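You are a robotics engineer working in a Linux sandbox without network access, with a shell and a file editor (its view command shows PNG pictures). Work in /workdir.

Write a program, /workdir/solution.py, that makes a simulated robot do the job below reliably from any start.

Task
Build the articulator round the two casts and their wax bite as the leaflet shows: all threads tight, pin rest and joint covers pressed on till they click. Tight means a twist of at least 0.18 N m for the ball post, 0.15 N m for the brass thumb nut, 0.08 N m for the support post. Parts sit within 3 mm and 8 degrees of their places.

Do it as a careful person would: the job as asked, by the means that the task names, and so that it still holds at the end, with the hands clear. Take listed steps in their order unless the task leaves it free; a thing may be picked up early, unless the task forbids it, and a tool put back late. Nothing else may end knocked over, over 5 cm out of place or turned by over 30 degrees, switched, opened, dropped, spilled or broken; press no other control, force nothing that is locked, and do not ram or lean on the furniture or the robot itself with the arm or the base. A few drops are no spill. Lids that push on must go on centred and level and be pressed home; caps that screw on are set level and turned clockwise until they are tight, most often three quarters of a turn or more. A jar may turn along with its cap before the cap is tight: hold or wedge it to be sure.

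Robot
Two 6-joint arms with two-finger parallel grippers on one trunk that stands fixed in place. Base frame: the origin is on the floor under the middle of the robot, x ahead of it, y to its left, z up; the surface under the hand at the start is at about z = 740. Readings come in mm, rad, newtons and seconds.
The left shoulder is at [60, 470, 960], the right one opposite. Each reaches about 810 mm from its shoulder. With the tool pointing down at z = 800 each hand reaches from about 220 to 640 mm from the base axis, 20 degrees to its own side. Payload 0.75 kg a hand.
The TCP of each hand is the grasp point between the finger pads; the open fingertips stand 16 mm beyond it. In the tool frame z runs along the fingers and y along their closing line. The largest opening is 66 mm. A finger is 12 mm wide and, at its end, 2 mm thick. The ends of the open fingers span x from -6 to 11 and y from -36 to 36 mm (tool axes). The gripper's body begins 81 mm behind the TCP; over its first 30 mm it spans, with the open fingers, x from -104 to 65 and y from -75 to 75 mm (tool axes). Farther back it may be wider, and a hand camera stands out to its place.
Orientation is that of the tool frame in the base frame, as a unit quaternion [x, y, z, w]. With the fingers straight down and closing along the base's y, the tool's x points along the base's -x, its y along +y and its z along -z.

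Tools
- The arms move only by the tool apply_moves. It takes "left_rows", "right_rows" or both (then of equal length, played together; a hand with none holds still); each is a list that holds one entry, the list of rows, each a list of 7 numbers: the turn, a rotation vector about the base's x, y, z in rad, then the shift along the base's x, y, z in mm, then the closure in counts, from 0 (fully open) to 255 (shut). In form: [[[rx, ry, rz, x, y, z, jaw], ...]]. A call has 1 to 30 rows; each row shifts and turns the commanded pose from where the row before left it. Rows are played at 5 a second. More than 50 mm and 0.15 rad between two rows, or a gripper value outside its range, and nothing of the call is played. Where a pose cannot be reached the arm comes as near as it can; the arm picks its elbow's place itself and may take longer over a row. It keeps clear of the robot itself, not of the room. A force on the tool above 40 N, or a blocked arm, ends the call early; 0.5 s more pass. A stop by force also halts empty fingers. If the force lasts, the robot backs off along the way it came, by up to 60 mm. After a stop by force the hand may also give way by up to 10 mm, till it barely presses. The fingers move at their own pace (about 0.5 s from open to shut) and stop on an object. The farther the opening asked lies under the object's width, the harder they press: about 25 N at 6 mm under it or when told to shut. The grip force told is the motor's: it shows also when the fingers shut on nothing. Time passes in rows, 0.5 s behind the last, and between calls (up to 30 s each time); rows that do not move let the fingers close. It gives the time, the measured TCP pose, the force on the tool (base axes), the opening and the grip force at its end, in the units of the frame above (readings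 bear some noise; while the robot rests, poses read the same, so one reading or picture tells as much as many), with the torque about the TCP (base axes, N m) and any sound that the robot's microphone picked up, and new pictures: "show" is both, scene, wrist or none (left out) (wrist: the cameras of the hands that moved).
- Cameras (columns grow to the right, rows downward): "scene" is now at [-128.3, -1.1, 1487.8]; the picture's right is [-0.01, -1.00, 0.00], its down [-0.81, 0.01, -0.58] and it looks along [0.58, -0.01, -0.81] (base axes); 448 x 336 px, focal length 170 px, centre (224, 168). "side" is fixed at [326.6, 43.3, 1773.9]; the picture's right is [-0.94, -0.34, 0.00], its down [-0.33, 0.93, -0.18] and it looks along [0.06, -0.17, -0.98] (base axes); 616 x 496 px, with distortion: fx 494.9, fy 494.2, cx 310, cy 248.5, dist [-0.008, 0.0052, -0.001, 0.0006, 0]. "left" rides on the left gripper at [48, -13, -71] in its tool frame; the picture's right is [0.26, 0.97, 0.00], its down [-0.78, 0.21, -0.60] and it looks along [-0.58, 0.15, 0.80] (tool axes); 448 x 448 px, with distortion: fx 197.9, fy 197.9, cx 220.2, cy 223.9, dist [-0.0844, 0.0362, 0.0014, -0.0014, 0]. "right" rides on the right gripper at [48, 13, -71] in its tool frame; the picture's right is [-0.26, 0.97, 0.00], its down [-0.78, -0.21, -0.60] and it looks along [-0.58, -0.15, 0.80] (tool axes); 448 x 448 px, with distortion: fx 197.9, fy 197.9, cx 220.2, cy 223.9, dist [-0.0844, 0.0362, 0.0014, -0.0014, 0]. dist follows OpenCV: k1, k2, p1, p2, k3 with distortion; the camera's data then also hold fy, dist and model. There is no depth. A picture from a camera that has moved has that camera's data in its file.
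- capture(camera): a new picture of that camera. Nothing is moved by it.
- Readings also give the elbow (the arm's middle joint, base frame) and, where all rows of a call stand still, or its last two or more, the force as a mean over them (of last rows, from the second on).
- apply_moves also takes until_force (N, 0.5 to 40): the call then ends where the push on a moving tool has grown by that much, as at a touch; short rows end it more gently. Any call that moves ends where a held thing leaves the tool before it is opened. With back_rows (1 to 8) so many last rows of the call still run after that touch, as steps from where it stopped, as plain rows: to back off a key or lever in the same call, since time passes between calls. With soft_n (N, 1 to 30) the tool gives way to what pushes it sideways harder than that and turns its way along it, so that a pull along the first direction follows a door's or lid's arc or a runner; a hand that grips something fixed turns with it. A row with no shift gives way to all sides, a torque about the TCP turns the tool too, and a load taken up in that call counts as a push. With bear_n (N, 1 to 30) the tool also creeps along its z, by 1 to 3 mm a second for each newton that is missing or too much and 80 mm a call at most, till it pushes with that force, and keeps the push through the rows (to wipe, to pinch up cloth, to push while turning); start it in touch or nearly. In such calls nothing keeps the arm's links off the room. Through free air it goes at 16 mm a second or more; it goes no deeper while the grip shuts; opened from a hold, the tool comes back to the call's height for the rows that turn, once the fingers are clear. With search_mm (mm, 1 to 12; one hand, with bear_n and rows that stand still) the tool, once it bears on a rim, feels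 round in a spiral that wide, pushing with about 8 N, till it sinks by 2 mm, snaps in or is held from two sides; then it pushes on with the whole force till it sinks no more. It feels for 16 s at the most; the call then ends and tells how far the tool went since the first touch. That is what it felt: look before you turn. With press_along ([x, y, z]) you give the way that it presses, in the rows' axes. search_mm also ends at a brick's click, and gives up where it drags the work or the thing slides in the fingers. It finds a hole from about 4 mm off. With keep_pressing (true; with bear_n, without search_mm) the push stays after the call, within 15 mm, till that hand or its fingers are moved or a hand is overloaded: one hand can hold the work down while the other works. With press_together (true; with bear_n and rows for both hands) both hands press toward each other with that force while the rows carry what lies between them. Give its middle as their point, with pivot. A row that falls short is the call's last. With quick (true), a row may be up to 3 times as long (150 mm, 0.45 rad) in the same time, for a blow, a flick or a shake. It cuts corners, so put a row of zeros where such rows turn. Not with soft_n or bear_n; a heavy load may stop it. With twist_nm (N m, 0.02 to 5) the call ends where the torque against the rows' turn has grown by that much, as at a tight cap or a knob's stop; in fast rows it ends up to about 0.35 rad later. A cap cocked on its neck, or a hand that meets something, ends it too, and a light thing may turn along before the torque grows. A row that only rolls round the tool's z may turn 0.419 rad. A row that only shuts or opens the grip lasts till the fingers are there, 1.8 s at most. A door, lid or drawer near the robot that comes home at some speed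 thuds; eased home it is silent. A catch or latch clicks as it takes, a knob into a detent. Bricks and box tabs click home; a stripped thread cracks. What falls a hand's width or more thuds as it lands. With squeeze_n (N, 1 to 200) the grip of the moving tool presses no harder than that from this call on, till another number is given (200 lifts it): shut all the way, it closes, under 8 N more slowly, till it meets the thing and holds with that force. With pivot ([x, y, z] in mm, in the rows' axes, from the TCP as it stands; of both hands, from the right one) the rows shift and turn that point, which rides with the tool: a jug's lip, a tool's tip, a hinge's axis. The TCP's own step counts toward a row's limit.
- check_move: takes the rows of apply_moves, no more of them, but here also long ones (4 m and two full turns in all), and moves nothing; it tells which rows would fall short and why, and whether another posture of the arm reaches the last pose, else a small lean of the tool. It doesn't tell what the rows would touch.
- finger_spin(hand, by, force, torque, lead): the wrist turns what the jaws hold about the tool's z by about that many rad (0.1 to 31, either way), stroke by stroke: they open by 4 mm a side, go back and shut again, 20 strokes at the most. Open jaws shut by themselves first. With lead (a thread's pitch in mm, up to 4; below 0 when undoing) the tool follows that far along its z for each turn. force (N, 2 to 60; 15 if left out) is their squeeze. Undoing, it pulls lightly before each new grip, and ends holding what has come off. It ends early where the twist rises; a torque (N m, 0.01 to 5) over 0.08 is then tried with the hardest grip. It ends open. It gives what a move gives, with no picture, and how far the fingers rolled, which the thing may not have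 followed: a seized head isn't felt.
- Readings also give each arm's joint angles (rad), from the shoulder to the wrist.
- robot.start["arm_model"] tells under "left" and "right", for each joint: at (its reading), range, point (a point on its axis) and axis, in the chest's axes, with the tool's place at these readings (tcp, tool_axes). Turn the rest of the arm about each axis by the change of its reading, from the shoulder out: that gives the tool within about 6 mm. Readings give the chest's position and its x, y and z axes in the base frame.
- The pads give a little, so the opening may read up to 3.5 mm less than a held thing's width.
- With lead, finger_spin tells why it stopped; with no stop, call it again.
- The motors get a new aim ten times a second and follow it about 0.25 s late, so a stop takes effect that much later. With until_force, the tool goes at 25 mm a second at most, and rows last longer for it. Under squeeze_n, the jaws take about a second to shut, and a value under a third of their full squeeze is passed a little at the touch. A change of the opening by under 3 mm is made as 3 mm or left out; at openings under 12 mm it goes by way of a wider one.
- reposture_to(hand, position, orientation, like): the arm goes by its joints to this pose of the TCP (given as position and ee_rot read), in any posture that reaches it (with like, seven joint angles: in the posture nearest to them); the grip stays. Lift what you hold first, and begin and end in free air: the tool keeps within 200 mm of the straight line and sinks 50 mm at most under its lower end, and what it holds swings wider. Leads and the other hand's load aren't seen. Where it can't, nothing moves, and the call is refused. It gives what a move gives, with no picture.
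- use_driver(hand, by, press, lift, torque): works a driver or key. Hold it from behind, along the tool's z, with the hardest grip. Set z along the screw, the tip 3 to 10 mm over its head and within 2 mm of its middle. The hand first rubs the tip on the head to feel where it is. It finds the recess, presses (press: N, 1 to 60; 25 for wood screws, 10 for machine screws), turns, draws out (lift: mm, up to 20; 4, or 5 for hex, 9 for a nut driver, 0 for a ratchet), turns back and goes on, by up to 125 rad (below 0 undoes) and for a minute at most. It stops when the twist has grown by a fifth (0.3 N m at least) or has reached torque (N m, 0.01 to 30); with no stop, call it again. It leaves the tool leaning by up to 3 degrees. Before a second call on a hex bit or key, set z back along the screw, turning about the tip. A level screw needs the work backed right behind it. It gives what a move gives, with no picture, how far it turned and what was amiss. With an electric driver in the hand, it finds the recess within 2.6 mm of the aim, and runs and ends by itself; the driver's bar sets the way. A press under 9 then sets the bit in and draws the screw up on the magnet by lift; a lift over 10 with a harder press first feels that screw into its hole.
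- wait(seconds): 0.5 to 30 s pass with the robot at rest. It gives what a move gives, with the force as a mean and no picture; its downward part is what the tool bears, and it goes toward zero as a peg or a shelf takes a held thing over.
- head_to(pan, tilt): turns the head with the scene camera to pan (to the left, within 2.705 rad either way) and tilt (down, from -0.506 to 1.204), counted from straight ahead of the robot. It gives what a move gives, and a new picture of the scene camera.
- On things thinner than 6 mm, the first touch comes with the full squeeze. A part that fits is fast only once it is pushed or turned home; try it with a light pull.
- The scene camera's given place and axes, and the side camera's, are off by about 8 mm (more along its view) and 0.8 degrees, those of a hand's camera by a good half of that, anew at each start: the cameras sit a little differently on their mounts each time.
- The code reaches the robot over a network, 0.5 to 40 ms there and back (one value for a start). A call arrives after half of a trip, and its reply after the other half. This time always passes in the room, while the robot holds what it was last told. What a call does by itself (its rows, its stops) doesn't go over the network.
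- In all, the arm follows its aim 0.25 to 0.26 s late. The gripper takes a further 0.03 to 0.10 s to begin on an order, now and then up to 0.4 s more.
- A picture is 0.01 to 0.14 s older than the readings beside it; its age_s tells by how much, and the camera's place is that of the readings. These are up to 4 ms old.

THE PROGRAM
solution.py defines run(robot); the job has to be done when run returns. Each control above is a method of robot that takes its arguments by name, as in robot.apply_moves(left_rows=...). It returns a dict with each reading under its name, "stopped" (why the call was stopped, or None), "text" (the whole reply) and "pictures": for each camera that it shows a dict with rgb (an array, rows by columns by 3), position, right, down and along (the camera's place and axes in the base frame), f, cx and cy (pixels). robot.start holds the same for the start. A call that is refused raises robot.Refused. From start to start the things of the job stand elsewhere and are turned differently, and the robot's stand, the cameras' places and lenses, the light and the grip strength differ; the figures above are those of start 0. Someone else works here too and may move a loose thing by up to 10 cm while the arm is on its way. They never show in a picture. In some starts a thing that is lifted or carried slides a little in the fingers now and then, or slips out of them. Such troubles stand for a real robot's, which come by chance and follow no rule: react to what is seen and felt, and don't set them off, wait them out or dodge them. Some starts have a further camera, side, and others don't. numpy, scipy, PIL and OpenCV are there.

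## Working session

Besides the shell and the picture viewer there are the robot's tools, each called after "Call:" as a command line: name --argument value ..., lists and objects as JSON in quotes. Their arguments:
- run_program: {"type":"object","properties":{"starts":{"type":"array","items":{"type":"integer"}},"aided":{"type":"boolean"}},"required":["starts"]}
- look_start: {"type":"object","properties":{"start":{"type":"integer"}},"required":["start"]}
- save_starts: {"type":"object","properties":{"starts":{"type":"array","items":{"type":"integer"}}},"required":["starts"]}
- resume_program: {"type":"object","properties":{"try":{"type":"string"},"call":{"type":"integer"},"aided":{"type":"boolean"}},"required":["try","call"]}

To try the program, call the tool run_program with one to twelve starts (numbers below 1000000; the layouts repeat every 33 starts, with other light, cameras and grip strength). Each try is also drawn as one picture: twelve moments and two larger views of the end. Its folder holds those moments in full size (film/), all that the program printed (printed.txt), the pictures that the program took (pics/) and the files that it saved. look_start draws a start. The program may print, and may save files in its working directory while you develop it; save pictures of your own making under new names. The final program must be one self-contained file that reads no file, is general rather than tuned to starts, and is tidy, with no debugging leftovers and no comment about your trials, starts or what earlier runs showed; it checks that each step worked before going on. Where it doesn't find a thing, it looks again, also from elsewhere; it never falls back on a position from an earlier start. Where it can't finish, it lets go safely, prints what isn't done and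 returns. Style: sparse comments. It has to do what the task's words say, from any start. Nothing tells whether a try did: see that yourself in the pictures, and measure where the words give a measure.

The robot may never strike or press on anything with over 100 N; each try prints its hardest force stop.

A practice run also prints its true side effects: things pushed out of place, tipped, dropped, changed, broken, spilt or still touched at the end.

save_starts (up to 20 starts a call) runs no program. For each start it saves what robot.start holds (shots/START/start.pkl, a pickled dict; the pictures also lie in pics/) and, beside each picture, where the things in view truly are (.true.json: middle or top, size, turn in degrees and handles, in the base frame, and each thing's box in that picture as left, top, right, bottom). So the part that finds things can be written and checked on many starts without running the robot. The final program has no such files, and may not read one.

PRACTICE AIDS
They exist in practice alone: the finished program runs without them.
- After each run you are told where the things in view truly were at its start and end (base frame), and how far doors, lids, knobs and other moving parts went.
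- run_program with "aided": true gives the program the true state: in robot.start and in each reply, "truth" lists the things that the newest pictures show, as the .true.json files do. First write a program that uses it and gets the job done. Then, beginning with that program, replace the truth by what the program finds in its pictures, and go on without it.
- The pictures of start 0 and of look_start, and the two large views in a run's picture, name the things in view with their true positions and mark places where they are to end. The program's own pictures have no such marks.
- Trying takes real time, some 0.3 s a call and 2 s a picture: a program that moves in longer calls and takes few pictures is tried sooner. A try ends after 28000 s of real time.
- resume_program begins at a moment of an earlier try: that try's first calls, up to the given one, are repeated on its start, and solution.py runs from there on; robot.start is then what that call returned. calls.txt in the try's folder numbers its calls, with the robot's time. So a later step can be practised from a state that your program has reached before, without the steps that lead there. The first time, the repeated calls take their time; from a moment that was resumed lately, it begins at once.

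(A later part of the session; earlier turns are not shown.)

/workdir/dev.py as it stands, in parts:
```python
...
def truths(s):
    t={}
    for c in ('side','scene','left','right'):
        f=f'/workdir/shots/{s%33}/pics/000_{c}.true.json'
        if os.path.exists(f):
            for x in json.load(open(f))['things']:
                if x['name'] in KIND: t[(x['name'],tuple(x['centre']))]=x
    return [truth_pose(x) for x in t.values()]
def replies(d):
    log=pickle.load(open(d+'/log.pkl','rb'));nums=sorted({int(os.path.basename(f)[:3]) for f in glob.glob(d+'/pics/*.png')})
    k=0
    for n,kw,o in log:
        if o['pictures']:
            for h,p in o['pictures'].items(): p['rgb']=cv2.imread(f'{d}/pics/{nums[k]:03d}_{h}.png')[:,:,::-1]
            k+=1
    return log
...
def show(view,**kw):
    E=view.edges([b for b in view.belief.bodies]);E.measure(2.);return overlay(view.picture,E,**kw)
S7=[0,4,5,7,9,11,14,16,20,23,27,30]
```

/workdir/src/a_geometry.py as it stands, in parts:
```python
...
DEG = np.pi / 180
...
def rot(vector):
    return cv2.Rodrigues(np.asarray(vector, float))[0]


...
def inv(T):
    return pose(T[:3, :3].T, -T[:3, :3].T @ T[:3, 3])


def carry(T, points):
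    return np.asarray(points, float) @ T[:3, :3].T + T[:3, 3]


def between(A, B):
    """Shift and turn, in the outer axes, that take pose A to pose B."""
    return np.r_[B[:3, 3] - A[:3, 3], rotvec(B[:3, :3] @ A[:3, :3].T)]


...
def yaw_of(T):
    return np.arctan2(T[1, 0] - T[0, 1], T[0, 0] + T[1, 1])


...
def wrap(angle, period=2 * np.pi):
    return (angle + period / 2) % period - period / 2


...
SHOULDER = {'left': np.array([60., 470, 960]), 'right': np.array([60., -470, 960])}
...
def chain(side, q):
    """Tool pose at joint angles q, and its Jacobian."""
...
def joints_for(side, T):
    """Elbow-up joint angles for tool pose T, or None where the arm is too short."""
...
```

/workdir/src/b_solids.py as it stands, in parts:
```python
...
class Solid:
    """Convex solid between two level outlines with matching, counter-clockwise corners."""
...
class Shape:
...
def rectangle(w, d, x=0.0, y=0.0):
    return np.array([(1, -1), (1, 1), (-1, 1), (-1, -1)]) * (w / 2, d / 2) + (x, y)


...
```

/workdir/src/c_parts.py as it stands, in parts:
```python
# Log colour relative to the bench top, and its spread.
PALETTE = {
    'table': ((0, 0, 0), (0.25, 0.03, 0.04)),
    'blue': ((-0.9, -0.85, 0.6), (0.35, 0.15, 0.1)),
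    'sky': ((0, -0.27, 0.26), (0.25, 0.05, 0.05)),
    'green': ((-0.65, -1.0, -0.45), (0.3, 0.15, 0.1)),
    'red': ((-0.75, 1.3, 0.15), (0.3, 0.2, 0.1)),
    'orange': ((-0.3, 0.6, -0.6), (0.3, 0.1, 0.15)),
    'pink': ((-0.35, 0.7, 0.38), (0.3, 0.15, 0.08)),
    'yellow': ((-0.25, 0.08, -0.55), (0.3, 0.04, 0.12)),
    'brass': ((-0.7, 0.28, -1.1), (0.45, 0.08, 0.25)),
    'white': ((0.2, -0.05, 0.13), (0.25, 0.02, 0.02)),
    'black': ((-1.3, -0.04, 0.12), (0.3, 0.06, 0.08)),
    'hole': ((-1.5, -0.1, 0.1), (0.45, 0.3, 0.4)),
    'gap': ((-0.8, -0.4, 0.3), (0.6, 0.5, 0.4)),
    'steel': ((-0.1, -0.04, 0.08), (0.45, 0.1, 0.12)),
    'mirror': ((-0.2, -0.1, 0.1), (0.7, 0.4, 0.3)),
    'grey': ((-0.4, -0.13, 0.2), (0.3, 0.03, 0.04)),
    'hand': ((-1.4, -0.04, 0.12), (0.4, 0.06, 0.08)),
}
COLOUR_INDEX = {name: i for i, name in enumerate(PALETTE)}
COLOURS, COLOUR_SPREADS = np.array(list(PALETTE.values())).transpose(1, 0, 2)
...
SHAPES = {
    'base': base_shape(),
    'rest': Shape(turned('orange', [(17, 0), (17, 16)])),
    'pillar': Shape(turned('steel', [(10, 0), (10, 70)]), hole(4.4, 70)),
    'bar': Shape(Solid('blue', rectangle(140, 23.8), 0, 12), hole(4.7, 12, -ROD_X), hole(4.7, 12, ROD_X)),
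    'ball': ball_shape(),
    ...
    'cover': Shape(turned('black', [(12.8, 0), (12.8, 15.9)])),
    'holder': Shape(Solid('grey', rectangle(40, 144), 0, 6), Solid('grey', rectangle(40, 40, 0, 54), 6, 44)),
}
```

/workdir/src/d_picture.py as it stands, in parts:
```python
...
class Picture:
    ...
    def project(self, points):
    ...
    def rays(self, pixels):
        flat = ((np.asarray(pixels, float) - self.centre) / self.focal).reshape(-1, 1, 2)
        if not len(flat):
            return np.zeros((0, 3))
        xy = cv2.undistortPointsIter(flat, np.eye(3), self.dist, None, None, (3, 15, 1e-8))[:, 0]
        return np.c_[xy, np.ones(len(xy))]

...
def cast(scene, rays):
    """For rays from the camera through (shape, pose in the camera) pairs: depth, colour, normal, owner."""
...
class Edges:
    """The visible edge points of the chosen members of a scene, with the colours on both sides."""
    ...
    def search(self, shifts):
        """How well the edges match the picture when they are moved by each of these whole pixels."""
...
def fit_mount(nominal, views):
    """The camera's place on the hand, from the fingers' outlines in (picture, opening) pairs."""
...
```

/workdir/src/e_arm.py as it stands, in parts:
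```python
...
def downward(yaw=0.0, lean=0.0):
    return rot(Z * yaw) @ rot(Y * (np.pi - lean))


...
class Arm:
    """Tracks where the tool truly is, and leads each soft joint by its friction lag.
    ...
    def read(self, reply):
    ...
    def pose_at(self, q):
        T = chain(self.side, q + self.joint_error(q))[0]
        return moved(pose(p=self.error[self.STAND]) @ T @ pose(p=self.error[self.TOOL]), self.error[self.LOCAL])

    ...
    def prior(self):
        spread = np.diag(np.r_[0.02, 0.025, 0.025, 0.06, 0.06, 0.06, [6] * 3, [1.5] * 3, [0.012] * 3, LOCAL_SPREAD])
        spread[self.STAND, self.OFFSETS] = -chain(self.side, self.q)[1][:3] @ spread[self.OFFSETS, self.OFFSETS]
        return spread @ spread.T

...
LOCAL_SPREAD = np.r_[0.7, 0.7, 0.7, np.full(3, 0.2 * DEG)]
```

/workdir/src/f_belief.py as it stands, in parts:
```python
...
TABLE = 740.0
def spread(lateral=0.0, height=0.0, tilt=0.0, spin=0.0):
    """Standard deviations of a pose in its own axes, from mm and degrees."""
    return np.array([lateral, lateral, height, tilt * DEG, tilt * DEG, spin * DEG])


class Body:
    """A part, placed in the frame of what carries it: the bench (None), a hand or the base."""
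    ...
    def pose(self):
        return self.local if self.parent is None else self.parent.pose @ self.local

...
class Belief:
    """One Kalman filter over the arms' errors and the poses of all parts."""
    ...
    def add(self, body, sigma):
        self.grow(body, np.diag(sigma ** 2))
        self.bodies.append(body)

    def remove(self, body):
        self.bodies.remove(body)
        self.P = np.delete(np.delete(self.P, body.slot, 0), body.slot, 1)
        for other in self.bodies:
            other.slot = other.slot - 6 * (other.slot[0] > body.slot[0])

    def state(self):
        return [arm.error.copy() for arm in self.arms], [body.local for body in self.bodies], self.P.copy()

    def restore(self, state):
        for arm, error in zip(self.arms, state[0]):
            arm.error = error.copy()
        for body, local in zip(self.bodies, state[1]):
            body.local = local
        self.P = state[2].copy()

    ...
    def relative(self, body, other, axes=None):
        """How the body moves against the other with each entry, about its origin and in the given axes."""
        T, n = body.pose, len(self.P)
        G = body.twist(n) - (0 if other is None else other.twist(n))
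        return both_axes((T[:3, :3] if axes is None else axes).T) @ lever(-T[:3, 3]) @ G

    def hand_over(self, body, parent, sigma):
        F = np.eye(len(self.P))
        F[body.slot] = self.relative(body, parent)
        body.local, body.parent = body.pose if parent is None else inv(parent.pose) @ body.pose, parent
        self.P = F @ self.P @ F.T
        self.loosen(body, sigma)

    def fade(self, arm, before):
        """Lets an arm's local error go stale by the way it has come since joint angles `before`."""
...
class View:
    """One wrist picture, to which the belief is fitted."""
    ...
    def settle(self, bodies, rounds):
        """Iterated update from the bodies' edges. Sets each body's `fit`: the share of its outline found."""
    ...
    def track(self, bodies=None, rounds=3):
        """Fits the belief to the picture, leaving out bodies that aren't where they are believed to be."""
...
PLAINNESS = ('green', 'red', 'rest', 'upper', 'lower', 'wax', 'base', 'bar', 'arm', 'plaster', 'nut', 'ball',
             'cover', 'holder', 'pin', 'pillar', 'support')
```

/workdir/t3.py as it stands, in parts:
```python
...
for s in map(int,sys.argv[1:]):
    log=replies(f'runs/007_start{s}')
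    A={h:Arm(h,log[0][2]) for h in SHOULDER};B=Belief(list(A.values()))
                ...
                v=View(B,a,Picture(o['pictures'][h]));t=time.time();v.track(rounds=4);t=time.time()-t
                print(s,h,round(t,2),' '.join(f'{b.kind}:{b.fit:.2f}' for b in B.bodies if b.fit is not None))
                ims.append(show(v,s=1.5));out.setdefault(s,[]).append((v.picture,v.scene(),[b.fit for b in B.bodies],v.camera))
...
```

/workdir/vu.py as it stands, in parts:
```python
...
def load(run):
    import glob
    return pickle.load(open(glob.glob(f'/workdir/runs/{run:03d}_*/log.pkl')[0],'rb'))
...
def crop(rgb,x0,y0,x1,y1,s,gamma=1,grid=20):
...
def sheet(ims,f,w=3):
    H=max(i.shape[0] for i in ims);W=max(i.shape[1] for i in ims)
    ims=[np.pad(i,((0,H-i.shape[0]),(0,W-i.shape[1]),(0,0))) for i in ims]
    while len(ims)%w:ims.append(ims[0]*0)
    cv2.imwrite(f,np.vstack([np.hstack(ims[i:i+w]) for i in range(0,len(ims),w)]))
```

```bash
cd /workdir && python - <<'E'
s=open('src/c_parts.py').read()
old=s[s.index("PALETTE = {"):s.index("COLOUR_INDEX")]
new='''PALETTE = {
    'table': ((-0.05, 0, 0), (0.25, 0.025, 0.03)),
    'blue': ((-0.9, -0.53, 0.55), (0.3, 0.1, 0.08)),
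    'sky': ((-0.15, -0.27, 0.21), (0.25, 0.05, 0.04)),
    'green': ((-0.5, -0.77, -0.33), (0.3, 0.14, 0.08)),
    'red': ((-0.6, 0.96, 0.04), (0.3, 0.13, 0.07)),
    'orange': ((-0.4, 0.48, -0.47), (0.3, 0.07, 0.12)),
    'pink': ((-0.35, 0.52, 0.29), (0.3, 0.1, 0.06)),
    'yellow': ((-0.35, 0.07, -0.44), (0.3, 0.04, 0.08)),
    'brass': ((-0.65, 0.23, -0.82), (0.4, 0.08, 0.2)),
    'white': ((0.15, -0.05, 0.1), (0.22, 0.02, 0.02)),
    'black': ((-1.3, -0.04, 0.11), (0.3, 0.06, 0.07)),
    'hole': ((-1.7, -0.15, 0.2), (0.4, 0.25, 0.3)),
    'gap': ((-1.2, -0.15, 0.2), (0.5, 0.3, 0.3)),
    'steel': ((-0.25, -0.04, 0.09), (0.4, 0.06, 0.08)),
    'mirror': ((-0.3, -0.02, 0.1), (0.5, 0.2, 0.15)),
    'hand': ((-1.5, -0.04, 0.1), (0.4, 0.06, 0.08)),
}
'''
s=s.replace(old,new)
s=s.replace("""    'holder': Shape(Solid('grey', rectangle(40, 144), 0, 6), Solid('grey', rectangle(40, 40, 0, 54), 6, 44)),
""","")
open('src/c_parts.py','w').write(s)
s=open('src/f_belief.py').read()
s=s.replace("'cover', 'holder', 'pin'","'cover', 'pin'")
open('src/f_belief.py','w').write(s)
E
cat > src/g_finder.py <<'E'


# ---------------------------------------------------------------- finding parts

# For each kind: how many there are, the colours that give it away, their middle and its turns to try.
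SIGNS = {
    'green': (1, ['green'], (0, 0, 8), 12), 'red': (1, ['red'], (0, 0, 7), 6), 'rest': (1, ['orange'], (0, 0, 9), 1),
    'upper': (1, ['sky'], (0, 2, 18), 24), 'lower': (1, ['yellow', 'brass'], (0, 2, 11), 24),
    'wax': (1, ['pink'], (0, -3, 6), 24), 'base': (1, ['blue'], (0, 14, 10), 36), 'bar': (1, ['blue'], (0, 0, 7), 18),
    'arm': (1, ['blue'], (0, 27, 6), 36), 'plaster': (2, ['white'], (0, 2, 12), 24),
    'nut': (1, ['brass', 'yellow'], (0, 0, 7), 1), 'ball': (2, ['brass', 'yellow'], (0, 0, 9), 1),
    'cover': (2, ['black'], (0, 0, 8), 1), 'pin': (1, ['red'], (0, 0, 121), 1),
    'pillar': (2, ['black'], (0, 0, 70), 1), 'support': (1, ['black'], (0, 0, 38), 1),
}
PERIODS = {'green': np.pi, 'red': np.pi / 2, 'bar': np.pi}
HOLDER_FLOOR = 6.0
BENCH = np.array([[250, -720], [770, 480]])
PLAIN = ['table', 'blue', 'sky', 'green', 'red', 'orange', 'pink', 'yellow', 'brass', 'white', 'black']


class Finder:
    """Finds parts that stand upright on the bench in one view and adds them to the belief."""

    def __init__(self, view):
        self.view, self.belief, self.picture = view, view.belief, view.picture
        columns, rows = self.picture.size
        self.rays = self.picture.rays(np.mgrid[:rows, :columns][::-1].transpose(1, 2, 0)).reshape(rows, columns, 3)
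        hands = cast(view.scene()[len(self.belief.bodies):], self.rays[::2, ::2].reshape(-1, 3))[3] >= 0
        hands = cv2.resize(hands.reshape(rows // 2, -1).astype(np.uint8), (columns, rows))
        self.hidden = cv2.dilate(hands, np.ones((3, 3))) > 0
        ground = self.ground(self.rays, TABLE)[..., :2]
        bench = ((ground > BENCH[0] + 60) & (ground < BENCH[1] - 110)).all(-1) & ~self.hidden
        colours = self.picture.soft - np.median(self.picture.soft[bench if bench.sum() > 500 else ~self.hidden], 0)
        index = np.array([COLOUR_INDEX[name] for name in PLAIN])
        cost = [(((colours - COLOURS[i]) / COLOUR_SPREADS[i]) ** 2).sum(-1) + 2 * np.log(COLOUR_SPREADS[i]).sum()
                for i in index]
        self.colour = np.where(self.hidden, COLOUR_INDEX['hand'], index[np.argmin(cost, 0)])

    def ground(self, rays, height):
        camera = self.view.camera
        way = rays @ camera[:3, :3].T
        return camera[:3, 3] + way * ((height - camera[2, 3]) / np.minimum(way[..., 2], -1e-3))[..., None]

    def blobs(self, kind, floor):
        """Patches of a kind's colour that no known part explains, with the place each stands for."""
        _, colours, middle, _ = SIGNS[kind]
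        mask = np.isin(self.colour, [COLOUR_INDEX[name] for name in colours]).astype(np.uint8)
        count, labels, stats, centres = cv2.connectedComponentsWithStats(cv2.morphologyEx(mask, cv2.MORPH_OPEN, np.ones((2, 2))))
        known = [entry for entry, body in zip(self.view.scene(), self.belief.bodies) if body.fit != 0]
        for number in np.flatnonzero(stats[1:, 4] >= 12) + 1:
            place = self.ground(self.picture.rays(centres[number])[0], floor + middle[2])
            scale = carry(inv(self.view.camera), place)[2] / self.picture.focal[0]
            if (place[:2] < BENCH[0]).any() or (place[:2] > BENCH[1]).any() or not 0.2 < scale < 2.2:
                continue
            blob = labels == number
            if 0.35 < stats[number, 4] * scale ** 2 / SIGN_AREAS[kind] < 3.2:
                if (cast(known, self.rays[blob][::3])[3] >= 0).mean() < 0.5:
                    yield blob, place, scale

    def best_pose(self, kind, place, scale, floor):
        shape, (_, _, middle, turns), camera = SHAPES[kind], SIGNS[kind], self.view.camera
        hands = self.view.scene()[len(self.belief.bodies):]
        reach = int(np.clip(0.2 * shape.high[0] / scale, 3, 12))
        shifts = np.mgrid[-reach:reach + 1, -reach:reach + 1].reshape(2, -1).T
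        best = 0, None
        for yaw in np.arange(turns) * PERIODS.get(kind, 2 * np.pi) / turns:
            T = pose(rot(Z * yaw), place) @ pose(p=np.negative(middle))
            edges = Edges(self.picture, [(shape, inv(camera) @ T)] + hands, [0])
            if len(edges.owner) >= 10:
                score = edges.search(shifts)
                if score.max() > best[0]:
                    pixel = self.picture.project(carry(inv(camera), place)) + shifts[score.argmax()]
                    best = score.max(), pose(p=self.ground(self.picture.rays(pixel)[0], place[2]) - place) @ T
        return best

    def agreement(self, body, blob):
        """Overlap of the blob with the body's own colour, share of the body in view, share of bench round it."""
        scene = self.view.scene()
        corners = self.picture.project(carry(scene[self.belief.bodies.index(body)][1], body.shape.corners))
        low, high = np.clip([corners.min(0) - 8, corners.max(0) + 9], 0, self.picture.size).astype(int)
        box = np.s_[low[1]:high[1], low[0]:high[0]]
        size = self.colour[box].shape
        if not min(size):
            return 0, 0, 0
        _, colour, _, owner = cast(scene, self.rays[box].reshape(-1, 3))
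        own = (owner == self.belief.bodies.index(body)).reshape(size)
        names = SIGNS[body.kind][1] + ['hole'] * (body.kind == 'pillar')
        drawn = own & np.isin(colour, [COLOUR_INDEX[name] for name in names]).reshape(size)
        overlap = (drawn & blob[box]).sum() / max(drawn.sum() + (blob.sum() - (own & blob[box]).sum()), 1)
        inside = self.picture.inside(corners, 0)
        seen = inside.sum() - self.hidden[tuple(corners[inside].astype(int).T[::-1])].sum()
        ring = (cv2.dilate(own.astype(np.uint8), np.ones((13, 13))) > cv2.dilate(own.astype(np.uint8), np.ones((5, 5))))
        ring &= (owner < 0).reshape(size)
        return overlap, seen / len(corners), (self.colour[box][ring] == COLOUR_INDEX['table']).sum() / max(ring.sum(), 1)

    def find(self, kind):
        """Adds the most convincing new part of this kind to the belief and returns it, or None."""
        held_up = kind in ('pin', 'pillar')
        floor = TABLE + HOLDER_FLOOR * held_up
        tried = [(*self.best_pose(kind, place, scale, floor), blob) for blob, place, scale in self.blobs(kind, floor)]
        for score, T, blob in sorted(tried, key=lambda entry: -entry[0]):
            if score < 0.3:
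                break
            before, body = self.belief.state(), Body(kind, T)
            self.belief.add(body, spread(2, 0.1, 0.1, 8))
            self.belief.hand_over(body, None, spread())
            self.tie_to_camera(body)
            self.view.settle([body], 5)
            overlap, seen, bench = self.agreement(body, blob)
            if DEBUG: print('   try', kind, np.round(body.pose[:2, 3]), round(score, 2), body.fit, np.round([overlap, seen, bench], 2))
            if (body.fit or 0) > 0.5 and overlap > 0.55 and seen > 0.8 and (bench > 0.4 or held_up):
                return body
            self.belief.remove(body)
            self.belief.restore(before)
        return None

    def tie_to_camera(self, body):
        """A new body's place on the bench is only as sure as the camera that saw it."""
        T, camera = body.pose, self.view.camera
        ray = T[:3, :3].T @ (T[:3, 3] - camera[:3, 3])
        slide = np.zeros((6, 6))
        slide[[0, 1, 5], [0, 1, 5]] = 1
        slide[:2, 2] = -ray[:2] / ray[2]
        F = np.eye(len(self.belief.P))
        F[body.slot] -= slide @ self.belief.relative(body, self.view.arm)
        F[np.ix_(body.slot, body.slot)] = np.eye(6)
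        self.belief.P = F @ self.belief.P @ F.T


SIGN_AREAS = {'green': 2500, 'red': 2400, 'rest': 1100, 'upper': 2900, 'lower': 2900, 'wax': 1700, 'base': 12500,
              'bar': 3800, 'arm': 7500, 'plaster': 2700, 'nut': 800, 'ball': 650, 'cover': 700, 'pin': 350,
              'pillar': 55, 'support': 110}
DEBUG = False
E
cat > t4.py <<'E'
from dev import *
DEBUG=len(sys.argv)==2
import dev;dev.DEBUG=DEBUG
for s in map(int,sys.argv[1:]):
    log=replies(f'runs/007_start{s}')
    A={h:Arm(h,log[0][2]) for h in SHOULDER};B=Belief(list(A.values()))
    for h,a in A.items(): a.mount=fit_mount(a.mount,[(Picture(log[0][2]['pictures'][h]),66.)])
    ims=[];t=time.time();when={}
    for i,(n,kw,o) in enumerate(log):
        for h,a in list(A.items())[::-1]:
            q=a.q.copy();a.read(o);B.fade(a,q)
            if h in o['pictures']:
                v=View(B,a,Picture(o['pictures'][h]));v.track();F=Finder(v)
                for k,sg in SIGNS.items():
                    while sum(b.kind==k for b in B.bodies)<sg[0] and (b:=F.find(k)): when[b]=i
                if DEBUG:
                    print(s,h,' '.join(f'{b.kind}:{b.fit:.2f}' for b in B.bodies if b.fit is not None))
                    ims.append(show(v,s=1.5) if B.bodies else v.picture.rgb)
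    tr=truths(s);txt=''
    for b in B.bodies:
        c=[(np.linalg.norm(T[:2,3]-b.pose[:2,3]),wrap(yaw_of(T)-yaw_of(b.pose),PERIODS.get(k,2*np.pi))/DEG*(SIGNS[k][3]>1)) for k,T in tr if k==b.kind]
        txt+=f' {b.kind}@{when[b]}'+(('(%.0f,%.0f)'%min(c) if min(c)[0]>8 or abs(min(c)[1])>4 else '') if c else str(b.pose[:2,3].round()))
    print(s,round(time.time()-t,1),txt,'MISSING',[k for k,sg in SIGNS.items() if sum(b.kind==k for b in B.bodies)<sg[0]])
    if DEBUG:sheet(ims,'v/a.png',3)
E
python t4.py 0 4 5 7 9 11 14 16 20 23 27 30
```

```text
0 6.8  green@0(5,-15) rest@0 upper@0 lower@0 wax@0 bar@0 plaster@0 plaster@0 nut@0[ 388. -490.] ball@0 ball@0 pin@0 pillar@3 pillar@4 red@6(6,-5) cover@6[ 693. -364.] support@7[ 642. -453.] cover@8[ 702. -313.] base@9 MISSING ['arm']
4 5.3  green@0(7,-49) rest@0 lower@0 wax@0 plaster@0 plaster@0 ball@0 ball@0 upper@0(13,116) bar@0 arm@0 pin@0 pillar@3 pillar@4 red@6 nut@6[ 311. -422.] cover@6[ 641. -413.] cover@8[ 649. -286.] base@10 MISSING ['support']
5 8.0  green@0(4,-57) rest@0 ball@0 ball@0 upper@0 wax@0 bar@0 pin@3(11,-0) pillar@3(9,-0) pillar@4(10,-0) red@6(10,12) lower@6 plaster@6 nut@6[ 338. -489.] cover@6[ 681. -353.] plaster@7(8,-1) support@7[ 531. -548.] cover@8[ 692. -296.] base@10(8,-1) MISSING ['arm']
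7 5.6  green@0(17,-51) rest@0(16,-0) upper@0(16,0) lower@0(17,1) wax@0(17,1) ball@0(16,-0) bar@0(14,0) ball@0(15,-0) pin@0(11,-0) arm@3(15,-0) pillar@3(12,-0) pillar@4(12,-0) red@6(16,-19) plaster@6(17,0) nut@6[ 482. -474.] plaster@7(16,-0) cover@8[ 630. -289.] cover@8[ 630. -354.] support@8[ 550. -565.] base@10(15,1) MISSING []
9 6.9  green@0(10,-87) rest@0(15,-0) upper@0(13,-0) lower@0(10,-1) wax@0(12,-2) plaster@0 nut@0[ 335. -508.] ball@0(17,-0) ball@0(19,-0) bar@3(17,-2) arm@3(23,-2) pin@3(24,-0) pillar@3(20,-0) pillar@4(12,-0) support@4[592.   0.] red@6(12,-31) plaster@7(14,-2) cover@8[ 677. -221.] cover@8[ 654. -285.] base@10(18,-1) MISSING []
11 6.4  green@0(11,-24) rest@0(9,-0) upper@0(10,-1) lower@0(10,-0) wax@0(10,0) ball@0(9,-0) ball@0(9,-0) bar@0 pin@0 pillar@3 pillar@3 arm@4(19,-1) plaster@4(502,83) red@6(11,-6) plaster@6(12,-0) nut@6[ 447. -488.] cover@6[ 652. -382.] support@7[ 686. -510.] cover@8[ 666. -246.] base@10(9,-1) MISSING []
14 5.6  green@0(7,45) red@0(9,-0) rest@0 upper@0 lower@0 wax@0 plaster@0(9,0) nut@0[ 396. -500.] ball@0 cover@0[ 615. -385.] bar@0 arm@0 ball@0 pin@0 pillar@4 pillar@4 plaster@7 cover@8[ 652. -298.] support@8[ 679. -515.] base@10 MISSING []
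16 6.3  green@0(8,-64) rest@0 wax@0 nut@0[ 340. -487.] ball@0 ball@0 pin@0 bar@3 arm@3 pillar@3 pillar@4 red@6(7,18) upper@6 plaster@6(10,-0) lower@7 plaster@7 cover@7[ 618. -304.] support@7[ 562. -567.] cover@8[ 688. -337.] base@10 MISSING []
20 7.8  green@0(23,-58) rest@0(21,-0) lower@0(22,1) wax@0(22,1) nut@0[ 296. -502.] ball@0(20,-0) bar@0(17,1) ball@0(20,-0) pin@3(12,-0) pillar@3(14,-0) pillar@4(13,-0) red@6(22,14) plaster@6(23,-0) upper@7(21,0) plaster@7(20,-0) support@7[ 545. -399.] cover@8[ 627. -304.] cover@8[ 600. -379.] base@10(19,0) MISSING ['arm']
23 7.6  green@0(10,-71) rest@0(9,-0) upper@0(9,0) lower@0(8,1) wax@0(9,0) nut@0[ 372. -486.] bar@0 ball@0 ball@0 pin@0 pillar@3 pillar@4 red@6(8,-14) plaster@6(10,0) cover@6[ 688. -356.] plaster@7 cover@8[ 661. -312.] support@8[ 611. -507.] base@10 MISSING ['arm']
27 6.3  green@0(6,-25) rest@0(9,-0) upper@0 wax@0(8,0) nut@0[ 311. -383.] ball@0(10,-0) ball@0(11,-0) bar@0(11,-0) pin@0(13,-0) arm@3(16,-1) pillar@3(12,-0) pillar@4(13,-0) red@6(4,8) lower@6 plaster@6 plaster@7 cover@8[ 643. -285.] cover@8[ 643. -346.] support@8[ 680. -499.] base@10(9,-0) MISSING []
30 7.0  green@0(4,25) red@0(2,14) rest@0 upper@0 lower@0 wax@0 plaster@0 nut@0[ 364. -517.] bar@0 arm@0 ball@0 ball@0 pin@3(8,-0) pillar@3(8,-0) pillar@4(8,-0) cover@6[ 651. -400.] plaster@7 cover@8[ 651. -285.] support@8[ 657. -530.] base@10 MISSING []
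```

```bash
cd /workdir && for s in 0 5 11 9 4; do python t4.py $s | grep -E "try (arm|base|support|plaster|cover|pillar)|^[0-9]" | cut -c1-110; done; cat > t5.py <<'E'
from dev import *
for s in S7:
    log=replies(f'runs/007_start{s}')
    A={h:Arm(h,log[0][2]) for h in SHOULDER};B=Belief(list(A.values()));q0={h:a.q.copy() for h,a in A.items()}
    for h,a in A.items(): a.mount=fit_mount(a.mount,[(Picture(log[0][2]['pictures'][h]),66.)])
    for k,T in truths(s): B.add(Body(k,T),spread(.5,.05,.05,.5) if k not in('pin','pillar') else spread(.5,.3,.5,.5))
    for n,kw,o in log:
        for h,a in A.items():
            q=a.q.copy();a.read(o);B.fade(a,q)
            if h in o['pictures']: View(B,a,Picture(o['pictures'][h])).track(rounds=4)
    a=A['right'];a.error[15:]=0
    f=lambda q:between(chain('right',q)[0],a.pose_at(q))[:3]
    print(s,a.error[:6]/DEG,a.error[6:12],a.error[12:15]/DEG,'home',f(q0['right']),'low',f(joints_for('right',pose(downward(),[400,-200,800]))))
E
python t5.py
```

```text
   try plaster [ 496. -503.] 0.84 0.6296296296296298 [0.81 1.   0.99]
   try plaster [ 566. -311.] 0.84 0.6005434782608695 [0.79 1.   1.  ]
   try support [ 514. -196.] 0.33 0.24404761904761907 [0.14 1.   0.51]
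0 right green:0.99 rest:1.00 upper:0.94 lower:1.00 wax:0.98 bar:0.96 plaster:0.63 plaster:0.60 nut:0.80 ball:0
   try pillar [556. -97.] 0.35 0.2644628099173554 [0.31 0.98 0.69]
   try support [ 604. -103.] 0.49 0.35135135135135137 [0.03 1.   0.66]
0 left rest:1.00 wax:0.90 bar:0.82 ball:0.98 ball:0.95 pin:0.88
   try arm [624.  66.] 0.46 0.725609756097561 [0.7  0.71 0.98]
   try cover [565. 187.] 0.31 0.3910614525139665 [0.46 1.   0.52]
   try pillar [566.  73.] 0.57 0.327485380116959 [0.22 1.   0.78]
   try pillar [473. 191.] 0.47 0.6057142857142858 [0.57 1.   0.46]
   try pillar [566.  73.] 0.58 0.30994152046783624 [0.22 1.   0.77]
   try pillar [524. 192.] 0.44 0.7592592592592592 [0.43 1.   0.42]
   try pillar [601.  91.] 0.42 0.2784810126582278 [0.44 1.   0.38]
   try support [607.  75.] 0.45 0.39999999999999997 [0.09 1.   0.39]
   try support [667. 119.] 0.43 0.367741935483871 [0.2  1.   0.85]
   try support [559. 209.] 0.39 0.3241379310344828 [0.27 1.   0.47]
   try support [647.  87.] 0.39 0.26973684210526316 [0.2  1.   0.34]
   try support [417.   9.] 0.31 0.27755102040816326 [0.07 1.   0.97]
   try support [ 487. -111.] 0.3 0.32142857142857145 [0.12 1.   0.8 ]
0 left bar:0.70 pin:0.89 pillar:0.61
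   try cover [ 654. -121.] 0.43 0.4489795918367347 [0.06 1.   0.7 ]
   try pillar [532. 187.] 0.61 0.736111111111111 [0.85 1.   0.28]
   try support [683. 116.] 0.49 0.41666666666666674 [0.34 1.   0.85]
   try support [624.  68.] 0.38 0.40458015267175573 [0.3  0.8  0.34]
   try support [ 642. -105.] 0.36 0.30303030303030304 [0.33 1.   0.63]
   try support [562.  81.] 0.3 0.2862745098039216 [0.   1.   0.62]
   try support [621. -91.] 0.3 0.2579505300353357 [0.1  1.   0.65]
0 left pin:0.87 pillar:0.67 pillar:0.74
   try cover [ 692. -367.] 0.81 0.9670329670329672 [0.75 1.   1.  ]
   try support [ 641. -456.] 0.7 0.9338235294117647 [0.5 1.  1. ]
   try support [ 723. -344.] 0.49 0.38016528925619825 [0.22 1.   0.43]
   try support [ 386. -330.] 0.33 0.18497109826589594 [0.43 1.   0.75]
0 right green:0.99 upper:1.00 lower:0.93 wax:0.91 plaster:0.83 nut:0.78 red:0.89 cover:0.97
   try base [ 582. -170.] 0.41 0.8745583038869258 [0.91 0.16 0.99]
   try arm [ 581. -186.] 0.42 0.4259757738896366 [0.66 0.71 0.72]
   try support [ 641. -455.] 0.74 0.8813559322033898 [0.64 1.   1.  ]
0 right upper:0.87 lower:1.00 plaster:0.78 plaster:0.78 red:0.91 cover:1.00 support:0.88
   try cover [ 701. -315.] 0.75 1.0 [0.86 1.   1.  ]
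0 right plaster:0.75 red:0.77 cover:1.00 support:0.81 cover:1.00
   try base [ 582. -170.] 0.31 0.888987962550156 [0.91 1.   0.87]
   try arm [642.  58.] 0.36 0.42660550458715607 [0.51 0.71 0.89]
0 right upper:0.94 lower:0.99 plaster:0.88 red:0.87 support:0.94 cover:1.00 base:0.89
0 right green:0.93 rest:1.00 upper:0.92 lower:1.00 wax:0.85 bar:0.98 plaster:0.56 plaster:0.94 ball:0.94 ball:
0 7.0  green@0(5,-15) rest@0 upper@0 lower@0 wax@0 bar@0 plaster@0 plaster@0 nut@0[ 388. -490.] ball@0 ball@0 
   try pillar [348. -81.] 0.33 0.19662921348314605 [0.24 1.   0.83]
   try support [357. -54.] 0.43 0.3206521739130435 [0.07 1.   0.77]
5 right green:0.95 rest:1.00 ball:0.74 ball:0.69
   try pillar [501.  60.] 0.4 0.3444444444444444 [0.82 1.   0.8 ]
   try pillar [497. -33.] 0.33 0.19999999999999996 [0.38 1.   0.86]
   try pillar [264. 333.] 0.32 0.2150537634408602 [0.13 1.   0.43]
5 left rest:1.00 ball:0.83 ball:0.81 upper:0.97 wax:0.94 bar:0.99
   try base [ 487. -169.] 0.32 0.5592654424040068 [0.84 0.06 0.83]
   try arm [ 485. -152.] 0.34 0.4760793465577598 [0.68 0.13 0.58]
   try plaster [598. 192.] 0.58 0.42631578947368437 [0.52 1.   0.87]
   try plaster [485. 184.] 0.38 0.15400410677618076 [0.39 1.   0.69]
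   try cover [570. 177.] 0.34 0.2760416666666667 [0.58 1.   0.53]
   try pillar [474. 184.] 0.58 0.8369565217391304 [0.55 1.   0.42]
   try pillar [525. 184.] 0.56 0.8695652173913043 [0.37 1.   0.46]
   try pillar [503.  81.] 0.51 0.47826086956521746 [0.89 1.   0.87]
   try pillar [687.  19.] 0.49 0.6635514018691587 [0.12 1.   0.06]
   try pillar [711. 104.] 0.49 0.38297872340425526 [0.11 1.   0.28]
   try pillar [631. 115.] 0.31 0.17073170731707316 [0.36 1.   0.36]
   try support [566. 203.] 0.45 0.40939597315436244 [0.31 1.   0.57]
   try support [536.  86.] 0.44 0.4099378881987577 [0.23 1.   0.82]
   try support [670. 119.] 0.35 0.32307692307692304 [0.27 1.   0.23]
5 left bar:1.00 pin:0.80 pillar:0.84
   try arm [489.  29.] 0.62 0.939365671641791 [0.89 0.71 1.  ]
   try plaster [496. 195.] 0.4 0.34122287968441817 [0.22 1.   0.76]
   try cover [ 744. -107.] 0.37 0.3586206896551724 [0.32 0.75 0.06]
   try pillar [523. 188.] 0.65 0.8181818181818182 [0.79 1.   0.32]
   try support [546.  87.] 0.55 0.44796380090497734 [0.73 1.   0.66]
   try support [543. -17.] 0.54 0.36741214057507987 [0.59 1.   0.57]
   try support [653. -57.] 0.53 0.3823529411764706 [0.27 1.   0.5 ]
   try support [754.  60.] 0.46 0.4095238095238095 [0.28 0.81 0.13]
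   try support [633. -15.] 0.42 0.3915094339622641 [0.4  1.   0.61]
   try support [668. 122.] 0.37 0.3333333333333333 [0.36 1.   0.19]
   try support [ 726. -206.] 0.34 None [0.59 0.79 0.01]
5 left pin:0.86 pillar:0.79 pillar:0.82
   try plaster [ 464. -511.] 0.72 0.6751054852320676 [0.83 1.   1.  ]
   try cover [ 680. -354.] 0.59 0.9670329670329672 [0.67 1.   0.97]
5 right green:0.98 rest:1.00 ball:0.88 upper:0.79 wax:0.95 red:0.80 lower:1.00 plaster:0.68 nut:0.82 cover:0.9
   try arm [ 529. -171.] 0.35 0.28455941794664513 [0.82 0.41 0.92]
   try plaster [ 551. -290.] 0.64 0.8481532147742816 [0.84 1.   1.  ]
   try support [ 530. -548.] 0.53 0.7520661157024794 [0.63 1.   1.  ]
5 right upper:0.96 red:0.85 lower:1.00 plaster:0.77 cover:0.98 plaster:0.85 support:0.75
   try cover [ 693. -296.] 0.56 1.0 [0.82 1.   1.  ]
5 right red:0.84 cover:1.00 support:0.67 cover:1.00
   try arm [489.  39.] 0.3 0.8403090792015453 [0.89 0.41 1.  ]
5 right upper:0.96 red:0.79 lower:1.00 plaster:0.78 cover:1.00
   try base [ 527. -155.] 0.52 0.8847980997624705 [0.89 1.   0.73]
5 right green:0.85 rest:1.00 ball:0.95 ball:0.71 upper:0.97 wax:0.97 bar:0.86 lower:1.00 plaster:0.54 cover:0.
5 8.4  green@0(4,-57) rest@0 ball@0 ball@0 upper@0 wax@0 bar@0 pin@3(11,-0) pillar@3(9,-0) pillar@4(10,-0) red
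11 right green:0.95 rest:1.00 upper:0.98 lower:0.91 wax:0.97 ball:0.80 ball:0.75
   try pillar [501. -89.] 0.36 0.1774193548387097 [0.39 1.   0.53]
   try pillar [521.  70.] 0.34 0.24418604651162787 [0.6  1.   0.87]
   try pillar [527. -25.] 0.34 0.4476190476190475 [0.64 1.   0.87]
   try support [ 538. -102.] 0.46 0.2900763358778625 [0.12 1.   0.38]
   try support [ 323. -279.] 0.37 0.12142857142857143 [0.14 1.   0.92]
   try support [ 481. -115.] 0.33 0.20588235294117646 [0.05 1.   0.61]
11 left rest:1.00 wax:0.90 ball:0.86 bar:0.94 pin:0.87
   try arm [529.  21.] 0.66 0.9146868250539958 [0.79 0.44 0.96]
   try plaster [607. 187.] 0.64 0.47500000000000014 [0.66 1.   0.91]
   try plaster [501. 179.] 0.39 0.21276595744680857 [0.39 1.   0.67]
   try cover [569. 169.] 0.32 0.3405405405405405 [0.5  1.   0.54]
   try pillar [526. 177.] 0.6 0.7272727272727273 [0.56 1.   0.4 ]
   try pillar [475. 178.] 0.56 0.7413793103448276 [0.65 1.   0.48]
   try support [571.  88.] 0.46 0.5142857142857142 [0.17 1.   0.84]
   try support [555.  49.] 0.34 0.303370786516854 [0.23 1.   0.37]
   try support [455.  37.] 0.32 0.3884892086330936 [0.   0.7  0.83]
   try support [518.  31.] 0.31 0.25510204081632654 [0.12 1.   0.35]
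11 left bar:1.00 pin:0.88 pillar:0.73 pillar:0.74
   try arm [515.  18.] 0.34 0.5366993922393641 [0.67 0.82 0.79]
   try plaster [590. 183.] 0.59 0.5334821428571429 [0.59 1.   0.89]
   try plaster [496. 183.] 0.39 0.4524793388429753 [0.27 1.   0.76]
   try support [582.  80.] 0.5 0.43396226415094336 [0.59 1.   0.62]
   try support [584. -22.] 0.46 0.4954128440366973 [0.67 1.   0.62]
   try support [578. -91.] 0.31 0.1978798586572438 [0.45 1.   0.51]
11 left pin:0.85 pillar:0.86 pillar:0.73 arm:0.54 plaster:0.53
   try plaster [ 474. -572.] 0.73 0.7027649769585255 [0.77 1.   1.  ]
   try cover [ 649. -383.] 0.76 1.0 [0.77 1.   1.  ]
11 right green:1.00 rest:1.00 upper:0.97 lower:0.97 wax:0.80 red:0.89 plaster:0.70 nut:0.75 cover:1.00
   try support [ 685. -511.] 0.71 0.8799999999999999 [0.58 1.   1.  ]
11 right upper:0.98 lower:1.00 red:0.92 plaster:0.70 nut:0.22 cover:1.00 support:0.88
   try cover [ 753. -340.] 0.79 0.7962962962962963 [0.39 0.88 0.3 ]
   try cover [ 667. -246.] 0.74 0.9907407407407406 [0.89 1.   1.  ]
11 right red:0.83 cover:1.00 support:0.85 cover:0.99
   try base [ 524. -161.] 0.33 0.30542089026002645 [0.61 0.68 0.86]
11 right upper:0.95 lower:0.96 arm:0.47 red:0.81 cover:1.00 cover:1.00
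   try base [ 526. -160.] 0.43 0.9117305458768874 [0.91 1.   0.95]
11 right green:0.92 rest:1.00 upper:0.98 lower:1.00 wax:0.85 ball:0.94 ball:0.85 bar:0.91 arm:0.31 plaster:0.5
11 6.7  green@0(11,-24) rest@0(9,-0) upper@0(10,-1) lower@0(10,-0) wax@0(10,0) ball@0(9,-0) ball@0(9,-0) bar@0
   try plaster [ 530. -274.] 0.83 0.6339622641509434 [0.72 0.74 0.96]
   try plaster [ 443. -496.] 0.82 0.5680628272251309 [0.57 1.   1.  ]
   try plaster [ 538. -283.] 0.84 0.6605839416058393 [0.72 0.76 0.95]
   try pillar [ 364. -309.] 0.38 0.3315508021390374 [0.5  1.   0.74]
   try pillar [ 473. -146.] 0.31 0.1509433962264151 [0.15 1.   0.24]
   try pillar [503. -93.] 0.31 0.1726190476190476 [0.36 1.   0.2 ]
   try support [525. -55.] 0.38 0.20833333333333337 [0.25 1.   0.35]
   try support [ 503. -108.] 0.37 0.2974683544303797 [0. 1. 0.]
   try support [ 368. -304.] 0.37 0.38461538461538464 [0.41 1.   0.55]
   try support [538. -41.] 0.36 0.3370786516853933 [0.   1.   0.45]
9 right green:0.98 rest:0.95 upper:0.98 lower:0.97 wax:0.85 plaster:0.57 nut:0.79 ball:0.81
   try base [ 502. -121.] 0.55 0.9045412418906394 [0.84 0.74 0.94]
   try arm [ 496. -108.] 0.38 0.3357894736842105 [0.61 0.85 0.74]
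   try pillar [514. 194.] 0.5 0.38372093023255816 [0.1  0.93 0.46]
   try pillar [ 684. -229.] 0.44 None [0.35 0.73 0.55]
   try pillar [ 628. -209.] 0.38 None [0.05 0.51 0.65]
   try pillar [ 727. -227.] 0.34 0.3333333333333332 [0.09 1.   0.32]
   try pillar [ 668. -205.] 0.33 0.325 [0.   1.   0.48]
   try support [ 611. -179.] 0.55 0.3923076923076923 [0.3  1.   0.84]
9 left rest:0.97 wax:0.47 ball:0.95
   try arm [540.  62.] 0.44 0.7417910447761193 [0.75 0.99 0.98]
   try plaster [574. 207.] 0.6 0.46767241379310354 [0.52 1.   0.9 ]
   try plaster [481. 195.] 0.4 0.3160083160083161 [0.45 1.   0.73]
   try cover [548. 189.] 0.36 0.2772277227722772 [0.66 1.   0.56]
   try pillar [456. 191.] 0.59 0.7112299465240641 [0.69 1.   0.43]
   try pillar [506. 194.] 0.6 0.8703703703703702 [0.5  1.   0.45]
   try pillar [718.  47.] 0.33 0.3255813953488371 [0.4  1.   0.48]
   try support [533. 209.] 0.41 0.27878787878787875 [0.26 1.   0.43]
   try support [435. -98.] 0.33 0.1630094043887147 [0.23 1.   0.66]
9 left ball:0.05 bar:0.98 arm:0.74 pin:0.84 pillar:0.71
   try plaster [572. 188.] 0.6 0.5505804311774462 [0.46 1.   0.77]
   try plaster [475. 177.] 0.48 0.4859335038363171 [0.49 1.   0.62]
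   try pillar [462. 178.] 0.79 0.6929133858267718 [0.84 1.   0.14]
   try support [596.  -1.] 0.56 0.5211267605633803 [0.75 0.88 0.62]
9 left arm:0.07 pin:0.02 pillar:0.05 pillar:0.69 support:0.52
9 right green:0.99 upper:0.98 lower:0.55 wax:0.86 plaster:0.66 nut:0.71 red:0.87
   try plaster [ 543. -295.] 0.77 0.7553763440860217 [0.82 1.   1.  ]
9 right upper:0.88 lower:0.93 plaster:0.69 red:0.91 plaster:0.76
   try cover [ 684. -227.] 0.6 0.9605263157894737 [0.87 1.   1.  ]
   try cover [ 770. -282.] 0.63 0.7111111111111111 [0.4 0.8 0. ]
   try cover [ 659. -291.] 0.6 0.9605263157894737 [0.79 1.   1.  ]
9 right red:0.75 cover:0.96 cover:0.96
   try base [ 505. -129.] 0.38 0.9001610305958133 [0.95 0.74 0.99]
9 right upper:0.98 lower:0.99 arm:0.80 support:0.39 red:0.81 plaster:0.69 cover:1.00 cover:0.99
   try base [ 501. -128.] 0.44 0.8878688524590163 [0.9  0.92 0.97]
9 right green:0.91 rest:1.00 upper:0.97 lower:0.97 wax:0.87 plaster:0.57 ball:0.95 ball:0.70 bar:0.03 arm:0.84
9 8.0  green@0(10,-87) rest@0(15,-0) upper@0(13,-0) lower@0(10,-1) wax@0(12,-2) plaster@0 nut@0[ 335. -508.] b
   try plaster [ 473. -492.] 0.7 0.6956521739130436 [0.85 1.   1.  ]
   try plaster [ 571. -336.] 0.73 0.607843137254902 [0.75 1.   1.  ]
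4 right green:0.95 rest:1.00 lower:1.00 wax:0.97 plaster:0.70 plaster:0.61 ball:0.75 ball:0.71
   try arm [550.  44.] 0.58 0.844488188976378 [0.75 1.   1.  ]
   try cover [581. 178.] 0.33 0.3962264150943396 [0.45 1.   0.4 ]
   try pillar [720. -38.] 0.44 None [0.  1.  0.3]
   try pillar [ 459. -126.] 0.3 0.20967741935483875 [0.45 0.69 0.92]
   try support [ 485. -155.] 0.46 0.3458646616541353 [0.26 0.84 0.94]
4 left rest:1.00 ball:0.90 ball:0.89 upper:0.67 bar:0.98 arm:0.84 pin:0.88
   try cover [577. 174.] 0.34 0.4010989010989011 [0.47 1.   0.57]
   try pillar [532. 180.] 0.57 0.8421052631578946 [0.52 1.   0.44]
   try pillar [480. 181.] 0.56 0.7413793103448275 [0.67 1.   0.46]
   try pillar [532. 180.] 0.57 0.8596491228070174 [0.5  1.   0.44]
4 left ball:0.85 bar:1.00 arm:0.93 pin:0.88 pillar:0.74
   try pillar [526. 183.] 0.69 0.8073394495412844 [0.87 1.   0.29]
   try support [ 717. -154.] 0.45 0.44239631336405527 [0.27 1.   0.81]
   try support [626. -78.] 0.3 0.23754789272030655 [0.36 1.   0.58]
4 left arm:0.95 pin:0.92 pillar:0.71 pillar:0.81
   try cover [ 640. -415.] 0.63 0.9670329670329672 [0.72 1.   0.99]
4 right green:0.90 rest:0.97 wax:0.92 plaster:0.77 red:0.90 nut:0.76 cover:0.97
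   try support [ 643. -534.] 0.65 0.7619047619047621 [0.33 1.   1.  ]
   try support [ 769. -329.] 0.54 0.416058394160584 [0.08 0.97 0.41]
4 right green:1.00 lower:1.00 plaster:0.98 plaster:0.56 upper:0.16 red:0.91 cover:1.00
   try cover [ 648. -285.] 0.59 0.9901315789473684 [0.86 1.   1.  ]
   try support [ 642. -533.] 0.64 0.7982456140350879 [0.53 1.   1.  ]
   try support [ 745. -340.] 0.43 0.3677419354838709 [0.38 1.   0.47]
   try support [ 728. -202.] 0.37 0.3731343283582089 [0.11 1.   0.59]
   try support [752. -89.] 0.33 0.21120689655172412 [0.14 1.   0.19]
4 right plaster:0.70 red:0.87 cover:0.99 cover:0.99
   try support [ 757. -328.] 0.58 0.13888888888888887 [0.28 1.   0.41]
   try support [ 726. -191.] 0.47 0.47580645161290325 [0.16 1.   0.59]
   try support [ 767. -185.] 0.42 0.1523809523809524 [0.48 1.   0.18]
4 right lower:0.99 plaster:0.70 upper:0.14 arm:0.83 red:0.82 cover:0.97 cover:0.98
   try base [ 577. -152.] 0.4 0.8615688859591298 [0.85 1.   0.8 ]
   try support [ 724. -188.] 0.47 0.5739130434782609 [0.15 1.   0.6 ]
   try support [749. -20.] 0.33 0.1935483870967742 [0.28 1.   0.21]
4 right green:0.91 rest:1.00 lower:0.99 wax:0.96 plaster:0.59 plaster:0.87 ball:0.77 ball:0.59 upper:0.24 bar:
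4 6.2  green@0(7,-49) rest@0 lower@0 wax@0 plaster@0 plaster@0 ball@0 ball@0 upper@0(13,116) bar@0 arm@0 pin@0
0 [-0.44  0.24 -0.54  1.58 -0.56 -1.  ] [-3.99 -2.08  0.04 -0.26  0.14 -0.22] [-0.16  0.06 -0.08] home [-0.28  1.91  1.28] low [-0.3   1.87  0.73]
4 [-0.29  0.45  0.13  0.69  2.56 -5.4 ] [ 9.49 -0.24  5.05 -0.41  0.04 -0.31] [-0.06  0.06  0.05] home [ 1.07 -1.95  2.4 ] low [ 1.41 -7.16  1.73]
5 [-0.5   0.24 -0.06  1.63  1.61 -0.16] [ 5.61 -1.01  3.47 -0.2  -0.05 -0.08] [-0.07 -0.16  0.04] home [ 0.26 -0.34  2.78] low [ 0.72 -4.19  2.02]
7 [ 0.62 -0.02  0.38 -2.71  1.12  1.4 ] [ 5.43  3.64  2.77 -0.55 -0.16  0.73] [ 0.04 -0.12  0.12] home [ 1.48 -3.16  0.66] low [ 2.76 -2.7   0.81]
9 [ 1.05  0.25 -0.35 -3.76 -0.14  0.98] [-1.85  3.93  0.78 -0.23 -0.24  0.05] [ 0.04  0.21 -0.06] home [ 2.87 -2.13  1.54] low [1.77 3.7  0.65]
11 [-0.03  0.34 -0.42  0.1   2.54 -1.64] [ 6.71  0.04  0.81 -0.67 -0.16  0.14] [-0.1  -0.14  0.02] home [ 1.66 -3.43  1.07] low [ 1.82 -4.45 -0.1 ]
14 [ 0.28  0.27 -0.26 -0.94  1.19 -0.9 ] [ 2.65  1.31  1.7  -0.9  -0.04  0.05] [-0.06 -0.14  0.07] home [ 1.13 -0.63  1.4 ] low [ 1.32 -1.05  0.68]
16 [-0.84  0.38 -0.05  2.87 -0.12  2.17] [-0.04 -3.08  4.36 -0.37  0.12  0.08] [-0.13 -0.23  0.09] home [-1.13  3.49  2.85] low [-0.77 -2.1   1.63]
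20 [ 0.52  0.29 -0.16 -2.25  0.09  2.07] [ 0.08  2.93  2.07 -0.77 -0.17 -0.27] [-0.05  0.08 -0.01] home [ 2.8  -2.53  1.9 ] low [2.27 1.2  0.96]
23 [ 1.1   0.43 -0.1  -3.53  0.64  1.56] [ 2.69  3.12  2.91 -0.31 -0.26  0.07] [-0.05 -0.1   0.1 ] home [ 2.52 -3.85  1.44] low [1.82 0.26 0.19]
27 [-0.02 -0.01 -0.2  -0.22  0.53  3.84] [ 0.86  0.88  0.23 -0.13  0.05  0.51] [-0.09 -0.08 -0.04] home [ 0.15 -0.28  0.65] low [1.02 0.02 0.59]
30 [ 0.48  0.4  -0.75 -2.11 -0.72 -0.86] [-6.54  2.33  0.85 -0.63 -0.06  0.66] [-0.21 -0.14  0.06] home [ 1.03 -0.98  1.47] low [0.45 4.79 0.3 ]
```

```bash
cd /workdir && python - <<'E'
s=open('src/e_arm.py').read()
s=s.replace("np.r_[0.02, 0.025, 0.025, 0.06, 0.06, 0.06, [6] * 3, [1.5] * 3, [0.012] * 3, LOCAL_SPREAD]","np.r_[0.013, 0.007, 0.008, 0.05, 0.04, 0.05, [2.5] * 3, [0.7] * 3, [0.005] * 3, LOCAL_SPREAD]")
open('src/e_arm.py','w').write(s)
E
cat > t6.py <<'E'
from dev import *
out=pickle.load(open('pal.pkl','rb'))
ims=[]
for s,V in out.items():
  for name in ('green','red'):
    best=None
    for pic,scene,fits,cam in V:
        for (sh,T),f in zip(scene,fits):
            if f and f>.6 and abs(sh.height-SHAPES[name].height)<.01 and abs(sh.high[0]-28)<.2:
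                u=pic.project(T[:3,3])
                if pic.inside(u,40) and (best is None or T[2,3]<best[0]): best=(T[2,3],pic,u)
    if best:
        u=best[2].astype(int);ims.append(crop(best[1].rgb.astype(np.uint8),u[0]-36,u[1]-36,u[0]+36,u[1]+36,3,1,0))
sheet(ims,'v/a.png',6)
E
python t6.py; ls runs/005_start1/pics | wc -l
```

```text
102
```

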